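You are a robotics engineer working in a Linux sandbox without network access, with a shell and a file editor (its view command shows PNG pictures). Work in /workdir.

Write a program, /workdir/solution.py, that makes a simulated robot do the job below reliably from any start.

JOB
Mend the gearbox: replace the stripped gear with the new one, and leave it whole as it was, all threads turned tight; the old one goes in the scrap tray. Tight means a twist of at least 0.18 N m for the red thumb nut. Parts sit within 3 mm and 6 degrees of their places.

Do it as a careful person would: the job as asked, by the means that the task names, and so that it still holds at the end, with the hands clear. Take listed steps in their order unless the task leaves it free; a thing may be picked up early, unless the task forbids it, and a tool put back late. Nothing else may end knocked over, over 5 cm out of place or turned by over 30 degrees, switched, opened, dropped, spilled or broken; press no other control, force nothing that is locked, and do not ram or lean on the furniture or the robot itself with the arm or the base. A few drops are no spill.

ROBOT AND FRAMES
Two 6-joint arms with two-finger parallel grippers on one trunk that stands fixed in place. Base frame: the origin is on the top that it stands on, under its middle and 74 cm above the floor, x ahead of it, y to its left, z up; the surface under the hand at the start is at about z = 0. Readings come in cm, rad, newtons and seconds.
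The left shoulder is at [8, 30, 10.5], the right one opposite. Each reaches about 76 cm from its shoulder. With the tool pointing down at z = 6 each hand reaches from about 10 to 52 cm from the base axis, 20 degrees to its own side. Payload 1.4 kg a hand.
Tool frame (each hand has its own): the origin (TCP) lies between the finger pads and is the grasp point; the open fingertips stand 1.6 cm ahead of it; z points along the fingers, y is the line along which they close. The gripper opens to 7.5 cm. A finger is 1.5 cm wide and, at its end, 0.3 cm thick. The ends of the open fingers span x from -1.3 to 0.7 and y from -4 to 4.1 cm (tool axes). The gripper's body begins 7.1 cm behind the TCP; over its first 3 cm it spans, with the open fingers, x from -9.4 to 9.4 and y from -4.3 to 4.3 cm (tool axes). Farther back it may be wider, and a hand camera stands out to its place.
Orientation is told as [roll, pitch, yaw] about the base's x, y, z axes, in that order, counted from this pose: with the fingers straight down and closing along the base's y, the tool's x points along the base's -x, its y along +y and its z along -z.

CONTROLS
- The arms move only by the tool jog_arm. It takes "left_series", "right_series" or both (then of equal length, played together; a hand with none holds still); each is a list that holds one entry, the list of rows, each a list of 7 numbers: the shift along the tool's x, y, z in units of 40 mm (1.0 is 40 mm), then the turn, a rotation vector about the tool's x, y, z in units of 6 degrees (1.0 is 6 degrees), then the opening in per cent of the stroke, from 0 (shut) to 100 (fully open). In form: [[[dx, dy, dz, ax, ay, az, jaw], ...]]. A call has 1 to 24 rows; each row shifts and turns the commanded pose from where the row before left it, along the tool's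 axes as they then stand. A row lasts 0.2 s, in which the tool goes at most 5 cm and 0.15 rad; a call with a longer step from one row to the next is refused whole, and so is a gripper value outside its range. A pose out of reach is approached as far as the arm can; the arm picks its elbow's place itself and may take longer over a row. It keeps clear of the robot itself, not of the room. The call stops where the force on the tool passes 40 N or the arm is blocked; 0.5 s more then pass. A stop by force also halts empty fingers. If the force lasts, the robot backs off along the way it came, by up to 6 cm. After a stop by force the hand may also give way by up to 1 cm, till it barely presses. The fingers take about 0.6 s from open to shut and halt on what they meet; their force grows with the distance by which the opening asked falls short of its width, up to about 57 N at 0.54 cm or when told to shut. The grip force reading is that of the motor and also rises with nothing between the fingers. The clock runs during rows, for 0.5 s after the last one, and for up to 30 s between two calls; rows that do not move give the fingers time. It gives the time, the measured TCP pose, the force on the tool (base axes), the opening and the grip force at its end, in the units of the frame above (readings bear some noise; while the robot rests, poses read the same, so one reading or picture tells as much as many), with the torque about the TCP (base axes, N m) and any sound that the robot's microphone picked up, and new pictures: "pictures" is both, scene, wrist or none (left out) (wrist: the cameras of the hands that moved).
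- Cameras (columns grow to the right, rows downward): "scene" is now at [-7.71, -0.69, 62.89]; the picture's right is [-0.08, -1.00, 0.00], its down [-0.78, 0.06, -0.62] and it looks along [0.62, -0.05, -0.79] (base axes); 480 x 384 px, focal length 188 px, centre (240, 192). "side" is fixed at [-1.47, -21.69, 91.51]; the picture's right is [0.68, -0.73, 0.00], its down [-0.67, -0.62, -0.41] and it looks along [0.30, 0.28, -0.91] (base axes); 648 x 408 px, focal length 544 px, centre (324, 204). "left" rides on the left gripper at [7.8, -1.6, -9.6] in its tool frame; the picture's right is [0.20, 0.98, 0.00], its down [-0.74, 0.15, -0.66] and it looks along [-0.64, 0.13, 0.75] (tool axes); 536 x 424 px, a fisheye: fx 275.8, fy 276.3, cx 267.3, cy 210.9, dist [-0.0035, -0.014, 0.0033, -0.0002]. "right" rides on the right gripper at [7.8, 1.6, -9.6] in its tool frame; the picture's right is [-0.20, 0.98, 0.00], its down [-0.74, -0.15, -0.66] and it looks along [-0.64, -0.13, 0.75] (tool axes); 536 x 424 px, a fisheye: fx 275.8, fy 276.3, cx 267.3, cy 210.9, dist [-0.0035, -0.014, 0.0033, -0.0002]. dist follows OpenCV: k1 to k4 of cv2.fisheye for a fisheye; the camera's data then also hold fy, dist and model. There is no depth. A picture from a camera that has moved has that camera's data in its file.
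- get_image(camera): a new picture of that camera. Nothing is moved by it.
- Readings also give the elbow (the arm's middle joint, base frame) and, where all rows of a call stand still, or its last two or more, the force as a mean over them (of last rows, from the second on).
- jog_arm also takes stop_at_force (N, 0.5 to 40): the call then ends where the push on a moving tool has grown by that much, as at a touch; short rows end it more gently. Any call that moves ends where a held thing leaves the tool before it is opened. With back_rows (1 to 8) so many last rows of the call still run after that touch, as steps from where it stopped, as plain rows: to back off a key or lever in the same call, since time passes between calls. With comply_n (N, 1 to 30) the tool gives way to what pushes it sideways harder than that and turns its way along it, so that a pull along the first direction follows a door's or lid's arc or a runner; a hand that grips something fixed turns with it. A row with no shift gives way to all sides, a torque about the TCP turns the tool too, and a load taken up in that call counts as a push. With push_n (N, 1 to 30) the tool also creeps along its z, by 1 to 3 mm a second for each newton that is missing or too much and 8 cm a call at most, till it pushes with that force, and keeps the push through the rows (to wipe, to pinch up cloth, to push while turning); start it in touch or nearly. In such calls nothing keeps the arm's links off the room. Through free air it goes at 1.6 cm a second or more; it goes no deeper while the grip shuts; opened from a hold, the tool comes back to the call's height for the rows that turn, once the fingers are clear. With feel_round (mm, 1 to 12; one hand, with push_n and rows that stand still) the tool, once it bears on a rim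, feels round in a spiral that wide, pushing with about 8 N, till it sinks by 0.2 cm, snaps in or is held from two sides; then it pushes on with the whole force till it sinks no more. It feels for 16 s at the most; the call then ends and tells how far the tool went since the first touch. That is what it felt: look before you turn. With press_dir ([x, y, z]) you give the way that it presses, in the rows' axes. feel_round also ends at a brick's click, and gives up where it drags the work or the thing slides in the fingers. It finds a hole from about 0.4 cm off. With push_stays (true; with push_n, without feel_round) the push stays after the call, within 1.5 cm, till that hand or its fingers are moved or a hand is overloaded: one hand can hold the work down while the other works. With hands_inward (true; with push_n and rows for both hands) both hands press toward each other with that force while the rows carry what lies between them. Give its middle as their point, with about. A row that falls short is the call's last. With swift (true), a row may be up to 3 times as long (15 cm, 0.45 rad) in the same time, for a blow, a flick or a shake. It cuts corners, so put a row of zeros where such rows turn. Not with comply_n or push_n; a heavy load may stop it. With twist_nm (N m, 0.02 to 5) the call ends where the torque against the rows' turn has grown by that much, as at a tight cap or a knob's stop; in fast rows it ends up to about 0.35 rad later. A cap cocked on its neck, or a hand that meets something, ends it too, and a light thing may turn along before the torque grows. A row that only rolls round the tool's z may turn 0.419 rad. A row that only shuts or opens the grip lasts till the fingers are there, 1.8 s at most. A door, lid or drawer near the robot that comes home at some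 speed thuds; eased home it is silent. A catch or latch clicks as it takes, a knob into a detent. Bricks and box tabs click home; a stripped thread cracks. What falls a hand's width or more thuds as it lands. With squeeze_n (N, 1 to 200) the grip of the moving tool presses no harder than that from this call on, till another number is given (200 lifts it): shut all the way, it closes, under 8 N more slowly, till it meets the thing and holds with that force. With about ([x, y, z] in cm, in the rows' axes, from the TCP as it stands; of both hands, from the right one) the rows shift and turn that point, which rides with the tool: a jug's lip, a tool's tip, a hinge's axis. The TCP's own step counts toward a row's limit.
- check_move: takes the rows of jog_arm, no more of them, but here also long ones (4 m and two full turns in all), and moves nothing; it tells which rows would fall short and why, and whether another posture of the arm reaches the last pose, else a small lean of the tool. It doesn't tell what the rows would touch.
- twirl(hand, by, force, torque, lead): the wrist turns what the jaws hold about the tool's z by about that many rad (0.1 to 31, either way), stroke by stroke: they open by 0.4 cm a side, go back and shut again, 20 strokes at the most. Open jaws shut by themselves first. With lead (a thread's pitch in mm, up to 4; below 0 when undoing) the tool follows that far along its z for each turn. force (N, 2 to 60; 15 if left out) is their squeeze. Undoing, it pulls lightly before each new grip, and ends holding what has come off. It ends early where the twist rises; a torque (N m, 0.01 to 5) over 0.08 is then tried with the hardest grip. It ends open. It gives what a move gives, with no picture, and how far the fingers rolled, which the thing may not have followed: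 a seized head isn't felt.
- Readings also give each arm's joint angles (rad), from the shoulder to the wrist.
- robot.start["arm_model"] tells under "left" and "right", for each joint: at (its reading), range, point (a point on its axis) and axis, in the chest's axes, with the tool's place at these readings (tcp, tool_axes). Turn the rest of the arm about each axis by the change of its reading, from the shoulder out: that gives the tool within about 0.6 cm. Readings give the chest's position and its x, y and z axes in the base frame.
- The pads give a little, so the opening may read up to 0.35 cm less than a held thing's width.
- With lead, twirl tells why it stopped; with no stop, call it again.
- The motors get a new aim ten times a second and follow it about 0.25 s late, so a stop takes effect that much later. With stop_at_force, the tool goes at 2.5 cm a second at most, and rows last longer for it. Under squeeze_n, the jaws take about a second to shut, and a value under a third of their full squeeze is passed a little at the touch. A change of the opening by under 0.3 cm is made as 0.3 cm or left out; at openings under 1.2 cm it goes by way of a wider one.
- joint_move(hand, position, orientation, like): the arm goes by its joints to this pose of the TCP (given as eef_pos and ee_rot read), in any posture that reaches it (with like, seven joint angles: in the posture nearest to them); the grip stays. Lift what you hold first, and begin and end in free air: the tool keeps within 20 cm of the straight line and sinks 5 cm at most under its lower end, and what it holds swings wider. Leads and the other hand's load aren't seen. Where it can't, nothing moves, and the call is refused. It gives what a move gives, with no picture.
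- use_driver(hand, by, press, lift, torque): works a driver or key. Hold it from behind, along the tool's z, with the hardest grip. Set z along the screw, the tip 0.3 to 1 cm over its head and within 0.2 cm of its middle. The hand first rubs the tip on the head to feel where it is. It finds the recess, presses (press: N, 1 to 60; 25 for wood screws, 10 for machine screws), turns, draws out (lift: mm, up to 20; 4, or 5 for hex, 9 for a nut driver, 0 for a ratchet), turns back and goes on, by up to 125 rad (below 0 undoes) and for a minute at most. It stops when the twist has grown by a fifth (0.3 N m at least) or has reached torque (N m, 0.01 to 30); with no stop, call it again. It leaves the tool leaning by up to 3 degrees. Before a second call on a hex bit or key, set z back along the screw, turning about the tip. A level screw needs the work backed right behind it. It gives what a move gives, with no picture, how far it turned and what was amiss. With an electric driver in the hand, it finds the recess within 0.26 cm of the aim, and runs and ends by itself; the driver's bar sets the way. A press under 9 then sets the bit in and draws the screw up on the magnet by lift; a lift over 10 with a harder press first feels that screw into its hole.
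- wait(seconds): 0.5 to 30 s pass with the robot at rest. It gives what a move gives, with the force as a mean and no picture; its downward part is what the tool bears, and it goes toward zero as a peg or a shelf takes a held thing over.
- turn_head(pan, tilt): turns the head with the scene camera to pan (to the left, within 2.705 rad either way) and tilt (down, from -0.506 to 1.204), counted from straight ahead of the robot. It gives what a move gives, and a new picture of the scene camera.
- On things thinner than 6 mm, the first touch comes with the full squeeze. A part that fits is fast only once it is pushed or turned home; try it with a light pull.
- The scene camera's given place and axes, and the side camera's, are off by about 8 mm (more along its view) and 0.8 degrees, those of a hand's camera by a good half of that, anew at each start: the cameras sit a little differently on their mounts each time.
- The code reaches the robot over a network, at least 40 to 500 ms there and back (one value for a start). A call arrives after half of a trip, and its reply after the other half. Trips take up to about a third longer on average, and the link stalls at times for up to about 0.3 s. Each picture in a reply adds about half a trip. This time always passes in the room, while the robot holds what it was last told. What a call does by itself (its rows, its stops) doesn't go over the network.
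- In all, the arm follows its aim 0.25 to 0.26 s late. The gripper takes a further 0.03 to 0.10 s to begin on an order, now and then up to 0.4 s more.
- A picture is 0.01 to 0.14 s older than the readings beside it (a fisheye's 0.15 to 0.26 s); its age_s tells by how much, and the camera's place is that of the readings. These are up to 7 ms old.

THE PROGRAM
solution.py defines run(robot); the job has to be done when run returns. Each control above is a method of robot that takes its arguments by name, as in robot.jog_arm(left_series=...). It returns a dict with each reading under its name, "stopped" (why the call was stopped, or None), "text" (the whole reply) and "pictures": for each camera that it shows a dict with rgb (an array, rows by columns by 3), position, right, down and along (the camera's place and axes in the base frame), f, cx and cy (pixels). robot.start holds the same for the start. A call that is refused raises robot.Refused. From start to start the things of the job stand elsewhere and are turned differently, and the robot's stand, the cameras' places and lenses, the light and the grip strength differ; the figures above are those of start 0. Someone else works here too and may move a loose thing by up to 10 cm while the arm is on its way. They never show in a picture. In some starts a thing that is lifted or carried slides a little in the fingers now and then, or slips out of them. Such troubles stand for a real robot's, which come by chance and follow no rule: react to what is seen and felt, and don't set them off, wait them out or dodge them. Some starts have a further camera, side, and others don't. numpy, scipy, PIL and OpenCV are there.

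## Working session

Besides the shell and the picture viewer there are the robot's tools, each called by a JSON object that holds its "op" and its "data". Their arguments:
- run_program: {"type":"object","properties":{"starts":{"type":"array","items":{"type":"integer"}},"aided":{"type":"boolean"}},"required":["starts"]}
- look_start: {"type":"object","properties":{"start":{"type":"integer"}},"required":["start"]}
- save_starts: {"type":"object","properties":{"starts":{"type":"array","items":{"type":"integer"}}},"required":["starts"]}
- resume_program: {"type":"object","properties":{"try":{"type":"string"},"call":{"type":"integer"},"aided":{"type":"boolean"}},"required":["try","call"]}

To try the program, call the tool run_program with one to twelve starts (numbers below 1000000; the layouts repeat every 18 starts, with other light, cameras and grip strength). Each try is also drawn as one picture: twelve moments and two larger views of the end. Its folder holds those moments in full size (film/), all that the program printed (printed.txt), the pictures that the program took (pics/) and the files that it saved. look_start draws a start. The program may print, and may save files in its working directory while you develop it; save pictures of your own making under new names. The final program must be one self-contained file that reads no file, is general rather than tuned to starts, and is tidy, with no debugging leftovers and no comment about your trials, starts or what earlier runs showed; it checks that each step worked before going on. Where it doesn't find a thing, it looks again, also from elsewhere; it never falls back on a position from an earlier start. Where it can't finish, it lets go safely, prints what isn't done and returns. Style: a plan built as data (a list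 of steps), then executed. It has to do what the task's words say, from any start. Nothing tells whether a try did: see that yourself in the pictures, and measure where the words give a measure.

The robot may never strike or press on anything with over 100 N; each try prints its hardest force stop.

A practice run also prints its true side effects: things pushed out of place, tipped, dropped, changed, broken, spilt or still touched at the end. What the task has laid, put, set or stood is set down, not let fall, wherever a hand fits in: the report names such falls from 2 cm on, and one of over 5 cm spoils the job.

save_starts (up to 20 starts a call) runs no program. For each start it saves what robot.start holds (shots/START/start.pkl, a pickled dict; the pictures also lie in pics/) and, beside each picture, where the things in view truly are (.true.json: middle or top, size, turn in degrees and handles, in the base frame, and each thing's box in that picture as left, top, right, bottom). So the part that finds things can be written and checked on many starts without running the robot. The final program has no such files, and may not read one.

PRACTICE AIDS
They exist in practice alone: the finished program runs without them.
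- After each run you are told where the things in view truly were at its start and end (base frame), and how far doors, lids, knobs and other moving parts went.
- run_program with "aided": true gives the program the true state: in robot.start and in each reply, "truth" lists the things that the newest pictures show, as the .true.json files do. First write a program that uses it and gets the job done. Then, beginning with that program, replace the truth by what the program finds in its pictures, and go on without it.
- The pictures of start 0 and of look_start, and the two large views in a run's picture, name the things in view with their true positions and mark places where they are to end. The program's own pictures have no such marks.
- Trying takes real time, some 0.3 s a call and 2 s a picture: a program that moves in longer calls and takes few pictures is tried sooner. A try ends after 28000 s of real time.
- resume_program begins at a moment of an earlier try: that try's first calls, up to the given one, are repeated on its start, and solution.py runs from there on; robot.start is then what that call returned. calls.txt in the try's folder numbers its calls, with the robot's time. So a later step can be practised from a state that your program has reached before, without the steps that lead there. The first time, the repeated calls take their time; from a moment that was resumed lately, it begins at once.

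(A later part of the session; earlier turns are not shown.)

View /workdir/dev/v.png

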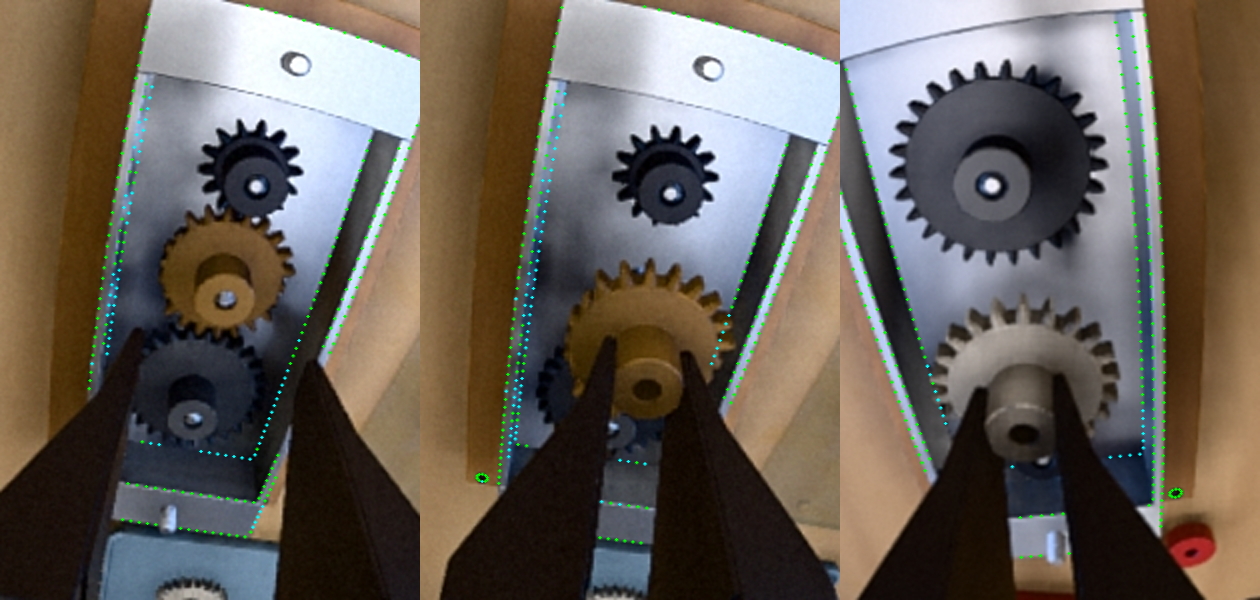

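```bash
cd /workdir; ls; ls src dev; wc -l src/*.py
```

```text
dev
pics
runs
shots
solution.py
src
start0
dev:
L.py
Mn.pkl
TR.pkl
arm.py
ba0.py
ba1.py
ba2.py
ba3.py
base.py
cam.py
dimfit.py
e1.py
e2.py
e3.py
e4.py
fing.pkl
hand.py
kin.py
lay.py
lib.py
mk.sh
plot.py
rep.py
scenes0.png
scenes1.png
scenes2.png
show.py
side0.png
t1.py
t2.py
t3.py
t4.py
t5.py
t6.py
trk.py
v.png

src:
a_geo.py
b_cam.py
c_things.py
d_hand.py
dbg.py
e_find.py
mk.py
x1.py
x2.py
x3.py
x4.py
  148 src/a_geo.py
  195 src/b_cam.py
   77 src/c_things.py
  244 src/d_hand.py
   53 src/dbg.py
   69 src/e_find.py
   10 src/mk.py
   34 src/x1.py
   63 src/x2.py
   76 src/x3.py
   37 src/x4.py
 1006 total
```

```bash
cd /workdir/src; cat a_geo.py b_cam.py
```

```text
"""Replace the stripped gear of the gearbox with the new one.

Lengths are in cm and angles in rad. Poses are 4 x 4 matrices.
"""
from collections import namedtuple

import cv2
import numpy as np
from scipy import ndimage
from scipy.optimize import least_squares
from scipy.spatial.transform import Rotation
import pickle  #D


class Trouble(Exception):
    """A step did not do what it should."""


# ---------------------------------------------------------------- geometry

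FINGERS_DOWN = np.diag([-1.0, 1.0, -1.0, 1.0])


def pose(position=(0, 0, 0), turn=(0, 0, 0)):
    """The pose at a position, turned by a rotation vector."""
    matrix = np.eye(4)
    matrix[:3, :3] = Rotation.from_rotvec(turn).as_matrix()
    matrix[:3, 3] = position
    return matrix


def from_axes(axes, position):
    matrix = pose(position)
    matrix[:3, :3] = Rotation.from_matrix(np.transpose(axes)).as_matrix()
    return matrix


def from_vector(vector):
    return pose(vector[:3], vector[3:])


def to_vector(matrix):
    return np.r_[matrix[:3, 3], Rotation.from_matrix(matrix[:3, :3]).as_rotvec()]


def inverse(matrix):
    result = np.eye(4)
    result[:3, :3] = matrix[:3, :3].T
    result[:3, 3] = -matrix[:3, :3].T @ matrix[:3, 3]
    return result


def apply(matrix, points):
    return np.asarray(points) @ matrix[:3, :3].T + matrix[:3, 3]


def upright(x, y, z, yaw=0.0):
    return pose((x, y, z), (0, 0, yaw))


def pointing_down(x, y, z, yaw):
    return upright(x, y, z, yaw) @ FINGERS_DOWN


def raised(matrix, height):
    return pose((0, 0, height)) @ matrix


def yaw_of(matrix):
    """The turn about the vertical of an upright thing or of a tool that points down."""
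    return np.arctan2(-matrix[0, 1], matrix[1, 1])


def tilt_of(matrix):
    return np.arccos(np.clip(matrix[2, 2], -1, 1))


def wrap(angle, period=2 * np.pi):
    return (angle + period / 2) % period - period / 2


def length(vector):
    return np.linalg.norm(vector, axis=-1)


def unit(vector):
    return vector / np.maximum(length(vector), 1e-9)[..., None]


class Chain:
    """Forward and inverse kinematics of one arm."""

    JOINTS = [0, 1, 3, 4, 5, 6]

    def __init__(self, start, side):
        model = start["arm_model"][side]
        chest = np.array(start["chest position"])
        self.at = np.array(model["at"])[self.JOINTS]
        self.limits = np.array(model["range"])[self.JOINTS]
        self.points = np.array(model["point"])[self.JOINTS] + chest
        self.axes = unit(np.array(model["axis"])[self.JOINTS])
        self.home = from_axes(model["tool_axes"], np.array(model["tcp"]) + chest)
        self.foot = self.points[0, :2]
        self.mirror = np.sign(self.axes[0, 2])
        self.cross = np.array([np.cross(np.eye(3), axis) for axis in self.axes])

    def jacobian(self, joints):
        """The tool's pose, and how it shifts and turns with each joint."""
        matrix = np.eye(4)
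        points, axes = np.zeros((2, 6, 3))
        for i, angle in enumerate(joints - self.at):
            points[i] = matrix[:3, :3] @ self.points[i] + matrix[:3, 3]
            axes[i] = matrix[:3, :3] @ self.axes[i]
            step, cross = np.eye(4), self.cross[i]
            step[:3, :3] += np.sin(angle) * cross + (1 - np.cos(angle)) * cross @ cross
            step[:3, 3] = self.points[i] - step[:3, :3] @ self.points[i]
            matrix = matrix @ step
        matrix = matrix @ self.home
        return matrix, np.vstack([np.cross(axes, matrix[:3, 3] - points).T, axes.T])

    def forward(self, joints):
        return self.jacobian(joints)[0]

    def bearing(self, position):
        return np.arctan2(position[1] - self.foot[1], position[0] - self.foot[0])

    def backward(self, goal):
        """The joint angles that give the goal pose with the elbow up, or None."""
        bearing = self.bearing(goal[:, 3])
        joints = np.array([self.mirror * bearing, 0.3, 1.7, 1.2, np.pi / 2, self.mirror * wrap(bearing - yaw_of(goal))])
        weight = np.array([1, 1, 1, 20, 20, 20.0])
        for _ in range(30):
            matrix, jacobian = self.jacobian(joints)
            turn = Rotation.from_matrix(goal[:3, :3] @ matrix[:3, :3].T).as_rotvec()
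            error = weight * np.r_[goal[:3, 3] - matrix[:3, 3], turn]
            if np.abs(error).max() < 1e-5:
                return joints
            jacobian *= weight[:, None]
            step = np.linalg.solve(jacobian.T @ jacobian + 1e-3 * np.eye(6), jacobian.T @ error)
            joints += step * min(1, 0.5 / np.abs(step).max())
        return None

    def margin(self, joints):
        """How far the joints stay from their limits; below zero if out of reach."""
        if joints is None:
            return -1.0
        return min((joints - self.limits[:, 0]).min(), (self.limits[:, 1] - joints).min())


# ------------------------------------------------------------------ cameras

class Picture:
    """One picture with the model of its lens."""

    def __init__(self, data):
        self.rgb = data["rgb"]
        self.focal = np.array([data["f"], data.get("fy", data["f"])])
        self.centre = np.array([data["cx"], data["cy"]])
        self.fisheye = data["dist"] if data.get("model") == "fisheye" else None
        self.pose = from_axes([data["right"], data["down"], data["along"]], data["position"])
        self.smooth = cv2.GaussianBlur(self.rgb.astype(np.float32), (0, 0), 0.6)
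        self.free = np.zeros(self.rgb.shape[:2], np.uint8)
        self.free[2:-2, 2:-2] = 1

    def stretch(self, angle):
        return np.polyval([*self.fisheye[::-1], 1], angle ** 2)

    def project(self, points):
        """Pixels of points given in the camera's frame."""
        points = np.asarray(points, float)
        if self.fisheye is None:
            return points[..., :2] / np.maximum(points[..., 2:], 1e-3) * self.focal + self.centre
        angle = np.arctan2(length(points[..., :2]), points[..., 2])
        return unit(points[..., :2]) * (angle * self.stretch(angle))[..., None] * self.focal + self.centre

    def pixels(self, points):
        """Pixels of points given in the base frame."""
        return self.project(apply(inverse(self.pose), points))

    def colours(self, pixels):
        x, y = np.float32(pixels[..., 0]), np.float32(pixels[..., 1])
        return cv2.remap(self.smooth, x, y, cv2.INTER_CUBIC, borderMode=cv2.BORDER_REPLICATE)

    def shows(self, pixels):
        x, y = np.float32(pixels[..., 0]), np.float32(pixels[..., 1])
        return cv2.remap(self.free, x, y, cv2.INTER_NEAREST, borderValue=0) > 0


# ------------------------------------------------------------- edge fitting
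# An edge model is an array with one row for each point of an edge: the point,
# the edge's direction, the side that is brighter, and the mix of red, green
# and blue in which it is brighter.

RED, GREEN, BLUE = np.eye(3)
NOT_RED = GREEN - 0.4 * RED


def straight_edge(start, end, bright_side, mix, count, span=(0.02, 0.98)):
    start, end = np.array(start, float), np.array(end, float)
    points = start + np.linspace(*span, count)[:, None] * (end - start)
    return np.c_[points, np.tile(np.r_[unit(end - start), bright_side, mix], (count, 1))]


def round_edge(centre, radius, sign, mix, count):
    """A level circle that is brighter outside (sign 1) or inside (sign -1)."""
    angle = np.arange(count) * 2 * np.pi / count
    out = np.c_[np.cos(angle), np.sin(angle), 0 * angle]
    return np.c_[centre + radius * out, np.cross([0, 0, 1], out), sign * out, np.tile(mix, (count, 1))]


def cylinder_outline(eye, radius, bottom, top, sign, mix, count):
    """The outline of an upright cylinder seen from above."""
    edges = []
    for z, near in ((bottom, True), (top, False)):
        circle = round_edge([0, 0, z], radius, sign, mix, count)
        edges.append(circle[(circle[:, :2] @ eye[:2] > radius ** 2) == near])
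    if length(eye[:2]) > 2 * radius:
        for way in (1, -1):
            angle = np.arctan2(eye[1], eye[0]) + way * np.arccos(radius / length(eye[:2]))
            out = np.array([np.cos(angle), np.sin(angle), 0])
            edges.append(straight_edge(radius * out + [0, 0, bottom], radius * out + [0, 0, top],
                                       sign * out, mix, 5, (0.15, 0.85)))
    return np.vstack(edges)


def box_outline(eye, low, high, mix, spacing=0.15):
    """The outline of a box that is darker than what lies behind it."""
    corners = np.array([low, high], float)
    edges = []
    for a, b, along in ((0, 1, 2), (1, 2, 0), (2, 0, 1)):
        for i, j in np.ndindex(2, 2):
            outward = np.zeros(3)
            outward[[a, b]] = 2 * i - 1, 2 * j - 1
            ends = corners.copy()
            ends[:, a], ends[:, b] = corners[i, a], corners[j, b]
            facing = (eye - ends[0]) * outward > 0
            if facing[a] != facing[b]:
                outward[a if facing[a] else b] = 0
                size = corners[1, along] - corners[0, along]
                span = (0.15 / size, 1 - 0.15 / size)
                side = outward - np.dot(outward, unit(eye - ends[0])) * unit(eye - ends[0])
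                edges.append(straight_edge(*ends, side, mix, int(size / spacing), span))
    return np.vstack(edges)


def rectangle_edge(half_x, half_y, z, sign, mix, spacing=0.35):
    """A level rectangle that is brighter outside (sign 1) or inside (sign -1)."""
    edges = []
    for s in (1, -1):
        edges.append(straight_edge([-half_x, s * half_y, z], [half_x, s * half_y, z],
                                   [0, s * sign, 0], mix, int(2 * half_x / spacing)))
        edges.append(straight_edge([s * half_x, -half_y, z], [s * half_x, half_y, z],
                                   [s * sign, 0, 0], mix, int(2 * half_y / spacing)))
    return np.vstack(edges)


def find_edges(picture, seen_as, edges, reach):
    """Seek each edge point across its edge: pixels, normals, weights, and which are in view."""
    def project(points):
        return picture.project(apply(seen_as, points))

    pixels = project(edges[:, :3])
    along = unit(project(edges[:, :3] + 0.01 * edges[:, 3:6]) - pixels)
    across = along[:, ::-1] * [-1, 1]
    bright = project(edges[:, :3] + 0.01 * edges[:, 6:9]) - pixels
    across *= np.where((across * bright).sum(1) < 0, -1, 1)[:, None]
    steps = np.arange(-reach - 1, reach + 1.01, 0.5)
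    line = pixels[:, None] + steps[None, :, None] * across[:, None]
    colours = np.mean([picture.colours(line + k * along[:, None]) for k in (-1, 0, 1)], 0)
    profile = (colours * edges[:, None, 9:12]).sum(2)
    slope = profile[:, 2:] - profile[:, :-2]
    before, middle, after = slope[:, :-2], slope[:, 1:-1], slope[:, 2:]
    steps, shown = steps[2:-2], picture.shows(line)[:, 2:-2]
    peak = (middle >= before) & (middle > after) & shown
    score = np.where(peak, np.sqrt(np.maximum(middle, 0)) * np.exp(-0.5 * (steps / reach) ** 2), 0)
    best = np.arange(len(edges)), score.argmax(1)
    a, b, c = before[best], middle[best], after[best]
    shift = steps[best[1]] + 0.25 * (a - c) / np.minimum(a - 2 * b + c, -1e-6)
    in_view = shown[:, len(steps) // 2]
    found = (score[best] > 0) & (b > 4) & in_view
    return pixels + shift[:, None] * across, across, np.where(found, np.minimum(b / 15, 1), 0), in_view


class Fit:
    """The pose of an edge model fitted to a picture.

    The model is a function from the camera's place, in the thing's frame, to the edges
    that show from there. Spread says how far the thing may be from the guess, along and
    about its own axes. Count is the number of edge points that were met, and share their
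    part of those in view, lengthwise or crosswise, whichever is less.
    """

    def __init__(self, picture, guess, model, spread, reaches):
        start = inverse(picture.pose) @ guess
        change, prior = np.zeros(6), np.asarray(spread, float) ** -2
        self.pose, self.count, self.share, self.cost = guess, 0, 0.0, 1.0
        for reach in reaches:
            seen_as = start @ from_vector(change)
            edges = model(inverse(seen_as)[:3, 3])
            if len(edges) == 0:
                return
            pixels, across, weight, in_view = find_edges(picture, seen_as, edges, reach)

            def misses(vector):
                points = apply(start @ from_vector(vector), edges[:, :3])
                return ((picture.project(points) - pixels) * across).sum(1)

            change, miss = robust_steps(misses, change, weight, max(0.6, reach / 2.5), prior)
        self.pose = guess @ from_vector(change)
        miss = np.where(weight > 0, np.abs(miss), np.inf)
        lengthwise = np.abs(edges[:, 3]) > 0.7
        groups = [in_view & lengthwise, in_view & ~lengthwise]
        self.count = int((miss < 1).sum())
        self.share = min([(miss[group] < 1).mean() for group in groups if group.sum() > 8], default=0.0)
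        self.cost = np.minimum(miss[in_view] ** 2, 1).mean() if in_view.any() else 1.0
        self.dbg = edges, pixels, weight, miss, in_view  #D


def robust_steps(misses, vector, weight, scale, prior):
    """A few Gauss-Newton steps that discount misses beyond the scale."""
    for _ in range(4):
        miss = misses(vector)
        jacobian = np.transpose([(misses(vector + step) - miss) / 1e-4 for step in 1e-4 * np.eye(6)])
        trust = weight / (1 + (miss / scale) ** 2) ** 2 / scale ** 2
        normal = jacobian.T @ (jacobian * trust[:, None]) + np.diag(prior)
        vector = vector - np.linalg.solve(normal, jacobian.T @ (trust * miss) + prior * vector)
    return vector, misses(vector)


def behind_box(points, eye, low, high):
    rays = np.where(np.abs(eye - points) < 1e-9, 1e-9, eye - points)
    a, b = (np.array(low) - points) / rays, (np.array(high) - points) / rays
    return np.maximum(np.minimum(a, b).max(1), 0) < np.minimum(np.maximum(a, b).min(1), 1)


def behind_cylinder(points, eye, centre, radius, bottom, top):
    rays = eye - points
    ends = np.clip((np.array([[bottom], [top]]) - points[:, 2]) / rays[:, 2], 0, 1)
    first, last = ends.min(0), ends.max(0)
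    nearest = ((np.array(centre) - points[:, :2]) * rays[:, :2]).sum(1) / np.maximum(length(rays[:, :2]) ** 2, 1e-9)
    nearest = np.clip(nearest, first, last)[:, None]
    return (last > first) & (length(points[:, :2] + nearest * rays[:, :2] - centre) < radius)
```

```bash
cd /workdir/src; cat c_things.py d_hand.py e_find.py
```

```text
# --------------------------------------------------------------- the things
# The gearbox's frame lies on the table under its middle, x towards the large gear.

CASE_HALF = (9.6, 3.7)
CASE_TOP = 5.2
WELL_HALF = (7.31, 3.41)
WELL_FLOOR = 2.72
PLATE_TOP = 2.28
STUD_X = 8.4
STUD_TOP = 6.4
COVER_TOP = 5.7
SHAFT_X = -1.16
GEARS = ((-4.8, 1.6), (SHAFT_X, 2.4), (3.68, 2.8))  # x and outer radius
HANDLE_HALF, HANDLE_BOTTOM, HANDLE_TOP = (1.97, 0.54), 0.39, 2.23
GEAR_ROOT, GEAR_DISC, GEAR_HEIGHT = 1.92, 0.81, 2.37
NUT_RADIUS, NUT_NECK, NUT_HEIGHT = 1.267, 0.455, 1.395

CASE_EDGES = np.vstack(
    [rectangle_edge(*CASE_HALF, CASE_TOP, -1, BLUE), rectangle_edge(*WELL_HALF, CASE_TOP, 1, BLUE),
     rectangle_edge(*WELL_HALF, WELL_FLOOR, -1, BLUE)]
    + [round_edge([x, y, PLATE_TOP], 0.25, 1, RED, 10) for x in (10.2, -10.2) for y in (4.8, -4.8)])


def case_model(nuts, covered):
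    """The gearbox with nuts on the given ends, with or without its cover."""
    def model(eye):
        points, sides = CASE_EDGES[:, :3], CASE_EDGES[:, 6:9]
        floor, plate = points[:, 2] == WELL_FLOOR, points[:, 2] == PLATE_TOP
        rim = ~floor & ~plate & (np.abs(points[:, :2]) < np.add(WELL_HALF, 0.1)).all(1)
        through = points + (eye - points) * ((CASE_TOP - points[:, 2]) / (eye[2] - points[:, 2]))[:, None]
        hidden = floor & (np.abs(through[:, :2]) > np.subtract(WELL_HALF, 0.15)).any(1)
        outline = np.add(CASE_HALF, 0.15)
        hidden |= plate & behind_box(points, eye, [*-outline, PLATE_TOP + 0.05], [*outline, COVER_TOP])
        hidden |= rim & ((unit(eye - points) * sides).sum(1) > -0.06)
        for x, radius in GEARS:
            hidden |= behind_cylinder(points, eye, (x, 0), radius + 0.1, 2.8, 3.6)
            hidden |= behind_cylinder(points, eye, (x, 0), 0.95, 2.8, 5.1)
        for end in (1, -1):
            shape = (1.45, 5.6, 7.2) if end in nuts else (0.4, 5.3, STUD_TOP)
            hidden |= behind_cylinder(points, eye, (end * STUD_X, 0), *shape)
        if covered:
            hidden |= behind_box(points, eye, [-2.15, -0.75, 5.6], [2.15, 0.75, 7.6])
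        return CASE_EDGES[~hidden]
    return model


def nut_model(eye):
    """A thumb nut; its frame lies in the middle of its lower face."""
    return np.vstack([cylinder_outline(eye, NUT_RADIUS, NUT_NECK, NUT_HEIGHT, 1, GREEN, 64),
                      round_edge([0, 0, NUT_HEIGHT], 0.325, 1, RED, 20)])


def cover_model(eye):
    """The red handle of the clear cover; the frame lies in the middle of the cover's lower face."""
    return box_outline(eye, [-HANDLE_HALF[0], -HANDLE_HALF[1], HANDLE_BOTTOM], [*HANDLE_HALF, HANDLE_TOP], NOT_RED)


def gear_model(eye):
    """The disc and bore of the middle gear; its frame lies in the middle of its lower face."""
    disc = round_edge([0, 0, GEAR_DISC], GEAR_ROOT, -1, RED, 88)
    hidden = behind_cylinder(disc[:, :3], eye, (0, 0), 0.9, GEAR_DISC, GEAR_HEIGHT + 0.05)
    return np.vstack([disc[~hidden], round_edge([0, 0, GEAR_HEIGHT], 0.335, 1, RED, 24)])


def tooth_phase(picture, gear, teeth, radius, z, mix):
    """The angle of a tooth in the gear's frame, and how clearly the teeth show (0 to 1)."""
    ring = round_edge([0, 0, z], radius, 1, mix, 12 * teeth)[:, :3]
    pixels = picture.pixels(apply(gear, ring))[None]
    values = picture.colours(pixels)[0] @ mix
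    values -= ndimage.uniform_filter1d(values, 12, mode="wrap")
    eye = apply(inverse(gear), picture.pose[:3, 3])
    use = ndimage.minimum_filter1d(picture.shows(pixels)[0], 12, mode="wrap")
    use &= ~behind_cylinder(ring, eye, (0, 0), 0.9, GEAR_DISC, GEAR_HEIGHT)
    wave = (values * np.exp(1j * teeth * np.arctan2(ring[:, 1], ring[:, 0])))[use].sum()
    return np.angle(wave) / teeth, np.abs(wave) / max(np.abs(values[use]).sum(), 1e-9)


# ---------------------------------------------------------------- the hands

STROKE = 7.5
CAMERA_MOUNT = {"right": (7.8141, 1.6117, -9.7106, -0.5146, -0.6324, 1.6902),
                "left": (7.8137, -1.6174, -9.6511, -0.5996, -0.4884, 1.3037)}
# Corners of a finger's outline as its hand's camera sees it: x, y beyond the pad, z.
FINGER = np.array([[0.595, 2.39, -5.175], [0.6, 0.735, -1.185], [0.575, 0.26, 1.57],
                   [0.45, 0.015, 1.64], [-0.8, -0.035, 1.24], [-5.7, 0.245, -4.27]])
# How far friction keeps each joint behind its aim.
LAG = np.array([5, 10, 10, 9, 7, 8]) * 1e-3


def finger_outline(width, sign):
    return FINGER * [1, sign, 1] + [0, sign * width / 2, 0]


def finger_edges(width):
    edges = []
    for s in (1, -1):
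        corners = finger_outline(width, s)
        sides = [((0, s, 0), 24, (0.05, 0.95)), ((0, s, 0), 12, (0.1, 0.9)), ((0, 0, 1), 2, (0.4, 0.6)),
                 ((0, -s, 0.5), 3, (0.15, 0.6)), ((0, -s, 0), 30, (0.06, 0.8))]
        for start, end, (side, count, span) in zip(corners, corners[1:], sides):
            edges.append(straight_edge(start, end, side, RED, count, span))
    return np.vstack(edges)


class Link:
    """Passes calls to the robot and keeps the newest readings."""

    def __init__(self, robot):
        self.robot = robot
        self.readings = robot.start

    def call(self, name, **arguments):
        try:
            reply = getattr(self.robot, name)(**arguments)
        except self.robot.Refused as refusal:
            raise Trouble(f"{name} was refused: {refusal}") from refusal
        if "left_eef_pos" in reply:
            self.readings = reply
        return reply


class Hand:
    """One arm with its gripper and camera.

    The joints are soft, so the hand keeps apart what it has told them (aim), what they
    read (joints) and what these readings are off by (offset).
    """

    def __init__(self, link, side):
        self.link, self.side = link, side
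        self.chain = Chain(link.robot.start, side)
        self.offset = np.zeros(6)
        self.mount = from_vector(CAMERA_MOUNT[side])
        self.jaw = 100.0
        self.aim = self.joints()
        self.goal = self.aim.copy()

    def reading(self, name):
        return self.link.readings[f"{self.side}_{name}"]

    def joints(self):
        read = pose(self.reading("eef_pos"), Rotation.from_euler("xyz", self.reading("ee_rot")).as_rotvec())
        joints = self.chain.backward(read @ FINGERS_DOWN)
        return np.array(self.reading("joint angles"))[Chain.JOINTS] if joints is None else joints

    def pose_at(self, joints):
        return self.chain.forward(joints + self.offset)

    def tool(self):
        return self.pose_at(self.joints())

    def exact(self, goal):
        """Joint readings at which the tool has the goal pose, or None."""
        joints = self.chain.backward(goal)
        return None if joints is None else joints - self.offset

    def solve(self, goal):
        """Like exact, but leans the tool outward where the wrist cannot bend far enough."""
        outward = unit(goal[:2, 3] - self.chain.foot)
        lean = 0.0
        while lean < 0.7:
            leaned = goal.copy()
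            leaned[:3, :3] = pose(turn=lean * np.array([outward[1], -outward[0], 0]))[:3, :3] @ goal[:3, :3]
            joints = self.exact(leaned)
            margin = self.chain.margin(joints)
            if margin > 0.035:
                return joints
            lean += np.clip((0.035 - margin) / 3, 0.004, 0.08)
        raise Trouble(f"the {self.side} hand cannot reach {goal[:3, 3].round(1)}")

    def send(self, rows, aim, **options):
        """Run rows that end at the given aim. Returns the reason if they ended early."""
        reply = self.link.call("jog_arm", **{f"{self.side}_series": [rows]}, **options)
        stopped = reply["stopped"] or ("out of reach" if "out of reach" in reply["text"] else None)
        self.aim = np.array(aim)
        if stopped:
            note("STOP", self.side, stopped)  #D
            self.aim = self.joints()
            self.goal = self.aim.copy()
        return stopped

    def play(self, aims, **options):
        """Lead the aim through these joint angles, one row each."""
        for first in range(0, len(aims), 24):
            batch = list(aims[first:first + 24])
            poses = [self.chain.forward(joints) for joints in [self.aim] + batch]
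            steps = [to_vector(inverse(a) @ b) for a, b in zip(poses, poses[1:])]
            rows = [[*map(float, np.r_[step[:3] / 4, np.degrees(step[3:]) / 6]), self.jaw] for step in steps]
            stopped = self.send(rows, batch[-1], **options)
            if stopped:
                return stopped
        return None

    def follow(self, path, **options):
        """Take the joints along a path, each aimed ahead by what its friction holds back."""
        lead = np.clip(self.aim - self.goal, -LAG, LAG)
        aims = []
        for joints in path:
            lead = np.clip(lead + 4 * (joints - self.goal), -LAG, LAG)
            aims.append(joints + lead)
            self.goal = joints
        return self.play(aims, **options)

    def move(self, goal, step=2.5, **options):
        """Go to a pose in a straight line, by at most step in a row."""
        first, last = self.goal, self.solve(goal)
        start = self.pose_at(first)[:3, 3]
        count = max(length(goal[:3, 3] - start) / step, (np.abs(last - first)[[0, 3, 4, 5]]).sum() / 0.11)
        count = int(np.ceil(count + 1e-6))
        shares = np.arange(1, count + 1) / count
        if count > 3:
            shares = np.r_[0.4 / count, shares[:-1], 1 - 0.4 / count, 1]
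        path = []
        for share in shares[:-1]:
            between = self.pose_at(first + share * (last - first))
            between[:3, 3] = start + share * (goal[:3, 3] - start)
            path.append(self.solve(between))
        stopped = self.follow(path + [last], **options)
        if stopped and not options:
            raise Trouble(f"the {self.side} hand was stopped: {stopped}")
        return stopped

    def settle(self, goal, tolerance=0.07, tries=8):
        """Nudge the joints until the tool rests within the tolerance of the goal."""
        self.goal = self.solve(goal)
        for attempt in range(tries + 1):
            joints = self.joints()
            jacobian = self.chain.jacobian(joints + self.offset)[1]
            missing = self.goal - joints
            error = jacobian @ missing
            level = abs(error[2]) < max(0.15, 2 * tolerance) and length(error[3:]) < 0.015
            if level and length(error[:2]) < tolerance or attempt == tries:
                break
            if level and length(error[:2]) < 0.25:
                missing = np.r_[0, 0, 0, np.linalg.solve(jacobian[:2, 3:5], error[:2]), 0]
            way = np.sign(missing) * (np.abs(missing) > 0.0015)
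            aim = joints + np.abs(way) * missing + way * LAG
            stuck = (way != 0) & ((aim - self.aim) * way < 0.002)
            aim = np.where(stuck, self.aim + way * np.clip(np.abs(missing), 0.002, 0.02), aim)
            self.play([aim, aim])
        note(self.side, "settle", attempt, error[:3], np.degrees(error[3:]).round(1))  #D
        return length(error[:2])

    def grip(self, opening, squeeze=None):
        """Set the jaws to an opening in cm."""
        self.jaw = float(np.clip(opening / STROKE * 100, 0, 100))
        self.play([self.aim], **({} if squeeze is None else {"squeeze_n": squeeze}))
        return self.reading("width")

    def roll(self, angle, step=0.41, **options):
        """Turn about the tool's z; a positive angle does up a thread."""
        count = int(np.ceil(abs(angle) / step))
        aim, self.goal = [self.chain.backward(self.chain.forward(joints) @ pose(turn=(0, 0, angle)))
                          for joints in (self.aim, self.goal)]
        rows = [[0, 0, 0, 0, 0, float(np.degrees(angle / count) / 6), self.jaw]] * count
        return self.send(rows, aim, **options)

    def force(self):
        """The mean force on the resting tool."""
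        self.link.call("wait", seconds=0.6)
        return np.array(self.reading("mean force"))

    def look(self):
        """A picture from the hand's camera, placed by the corrected readings, the gripper masked."""
        self.link.call("wait", seconds=0.5)
        picture = Picture(self.link.call("get_image", camera=self.side)["pictures"][self.side])
        picture.pose = self.tool() @ self.mount
        picture.width = self.reading("width")
        self.mask_gripper(picture)
        keep(self, picture)  #D
        return picture

    def mask_gripper(self, picture):
        rows, columns = np.indices(picture.free.shape)
        picture.free[(rows > 330) | (np.hypot(columns - picture.centre[0], rows - picture.centre[1]) > 270)] = 0
        gripper = np.zeros_like(picture.free)
        for sign in (1, -1):
            corners = finger_outline(picture.width, sign)
            corners = np.vstack([corners, corners[-1] + [0, 2 * sign, -2.5], corners[0] + [0, 0, -2]])
            outline = np.vstack([np.linspace(a, b, 8) for a, b in zip(corners, corners[1:])])
            cv2.fillPoly(gripper, [np.int32(picture.project(apply(inverse(self.mount), outline)).round())], 1)
        picture.free[cv2.dilate(gripper, np.ones((7, 7))) > 0] = 0

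    def fit_mount(self, pictures):
        """Find where the camera sits on the gripper from the outlines of the open fingers."""
        nominal, change = from_vector(CAMERA_MOUNT[self.side]), np.zeros(6)
        prior = np.array([0.3, 0.3, 0.5, 0.005, 0.005, 0.005]) ** -2
        edges = [finger_edges(picture.width) for picture in pictures]
        points = np.vstack(edges)[:, :3]
        for picture in pictures:
            picture.free[:] = 1
        for reach in (20, 14, 10, 6, 4, 3, 2, 2, 2):
            seen_as = inverse(nominal @ from_vector(change))
            found = [find_edges(picture, seen_as, some, reach) for picture, some in zip(pictures, edges)]
            pixels, across, weight, _ = map(np.concatenate, zip(*found))

            def misses(vector):
                seen = apply(inverse(nominal @ from_vector(vector)), points)
                return ((pictures[0].project(seen) - pixels) * across).sum(1)

            change, miss = robust_steps(misses, change, weight, max(0.6, reach / 2.5), prior)
        self.mount = nominal @ from_vector(change)
        return ((np.abs(miss) < 0.7) & (weight > 0)).mean()

    def fit_offset(self, views, case):
        """Find the joints' offsets from views of the gearbox: (joints, its pose in the camera's frame)."""
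        def misses(unknown):
            placed = pose((*unknown[6:8], 0)) @ case @ upright(0, 0, 0, unknown[8])
            rows = []
            for joints, seen_as in views:
                by_arm = self.chain.forward(joints + unknown[:6])
                by_sight = placed @ inverse(self.mount @ seen_as)
                rows.append(to_vector(inverse(by_arm) @ by_sight) * [10, 10, 10, 200, 200, 200])
            return np.r_[np.ravel(rows), unknown / [0.03, 0.03, 0.03, 0.03, 0.03, 0.03, 1.5, 1.5, 0.1]]

        result = least_squares(misses, np.zeros(9))
        self.offset = result.x[:6]
        note(self.side, "offset", np.degrees(self.offset).round(1), result.x[6:], np.abs(result.fun[:-9]).max())  #D
        return np.abs(result.fun[:-9]).max()


# ----------------------------------------------------- finding things by colour

def chroma(colours):
    """Red and blue against green, as logarithms."""
    logs = np.log(np.maximum(colours, 0) + 8)
    return logs[..., [0, 2]] - logs[..., 1:2]


def ramp(values, low, high):
    return np.clip((values - low) / (high - low), 0, 1)


class Chart:
    """A picture redrawn from above as if all of it lay at one height."""

    def __init__(self, picture, z, centre, half, cell):
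        self.cell, self.z = cell, z
        steps = [np.arange(c - h, c + h, cell) for c, h in zip(centre, np.broadcast_to(half, 2))]
        self.places = np.stack(np.meshgrid(*steps, indexing="ij"), -1)
        pixels = picture.pixels(np.dstack([self.places, np.full(self.places.shape[:2], z)]))
        self.colours, self.shown = picture.colours(pixels), picture.shows(pixels)

    def commonest_chroma(self):
        values = chroma(self.colours[self.shown])
        mode = np.median(values, 0)
        for radius in (0.3, 0.2, 0.12, 0.08, 0.06, 0.06):
            mode = values[length(values - mode) <= max(radius, length(values - mode).min())].mean(0)
        return mode

    def match(self, feature, half, border, turns):
        """For each place: how well a patch stands out from its border there, and at which turn."""
        size = int((np.hypot(*np.broadcast_to(half, 2)) + border + 0.5) / self.cell)
        offsets = np.stack(np.mgrid[-size:size + 1, -size:size + 1], -1) * self.cell
        shown = np.float32(self.shown)
        scores = []
        for yaw in turns:
            local = np.abs(offsets @ upright(0, 0, 0, yaw)[:2, :2])
            beyond = length(local) - half if np.ndim(half) == 0 else (local - half).max(-1)
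            means = []
            for kernel in (beyond < 0, (beyond > 0.4) & (beyond < 0.4 + border)):
                kernel = np.float32(kernel / kernel.sum())
                total, seen = [cv2.filter2D(np.float32(layer), -1, kernel, borderType=cv2.BORDER_CONSTANT)
                               for layer in (feature * shown, shown)]
                means.append(np.where(seen > 0.35, total / np.maximum(seen, 0.35), np.nan))
            scores.append(np.nan_to_num(means[0] - means[1], nan=-1))
        return np.max(scores, 0), np.asarray(turns)[np.argmax(scores, 0)]

    def peaks(self, scores, least, apart=1.5):
        size = 2 * int(apart / self.cell) + 1
        cells = np.argwhere((scores == ndimage.maximum_filter(scores, size)) & (scores > least))
        return sorted(map(tuple, cells), key=lambda cell: -scores[cell])


def redness(colours, table):
    return ramp(chroma(colours)[..., 0] - table[0], 0.35, 0.65)


def greyness(colours, table):
    return ramp((chroma(colours) - table) @ [-1, 1], 0.1, 0.4)


def blueness(colours, table):
    return ramp(table[0] - chroma(colours)[..., 0], 0.25, 0.38)


def whiteness(colours, table):
    return greyness(colours, table) * np.sqrt(np.maximum(colours[..., 0], 0) / 255) * (1.2 - blueness(colours, table))
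```

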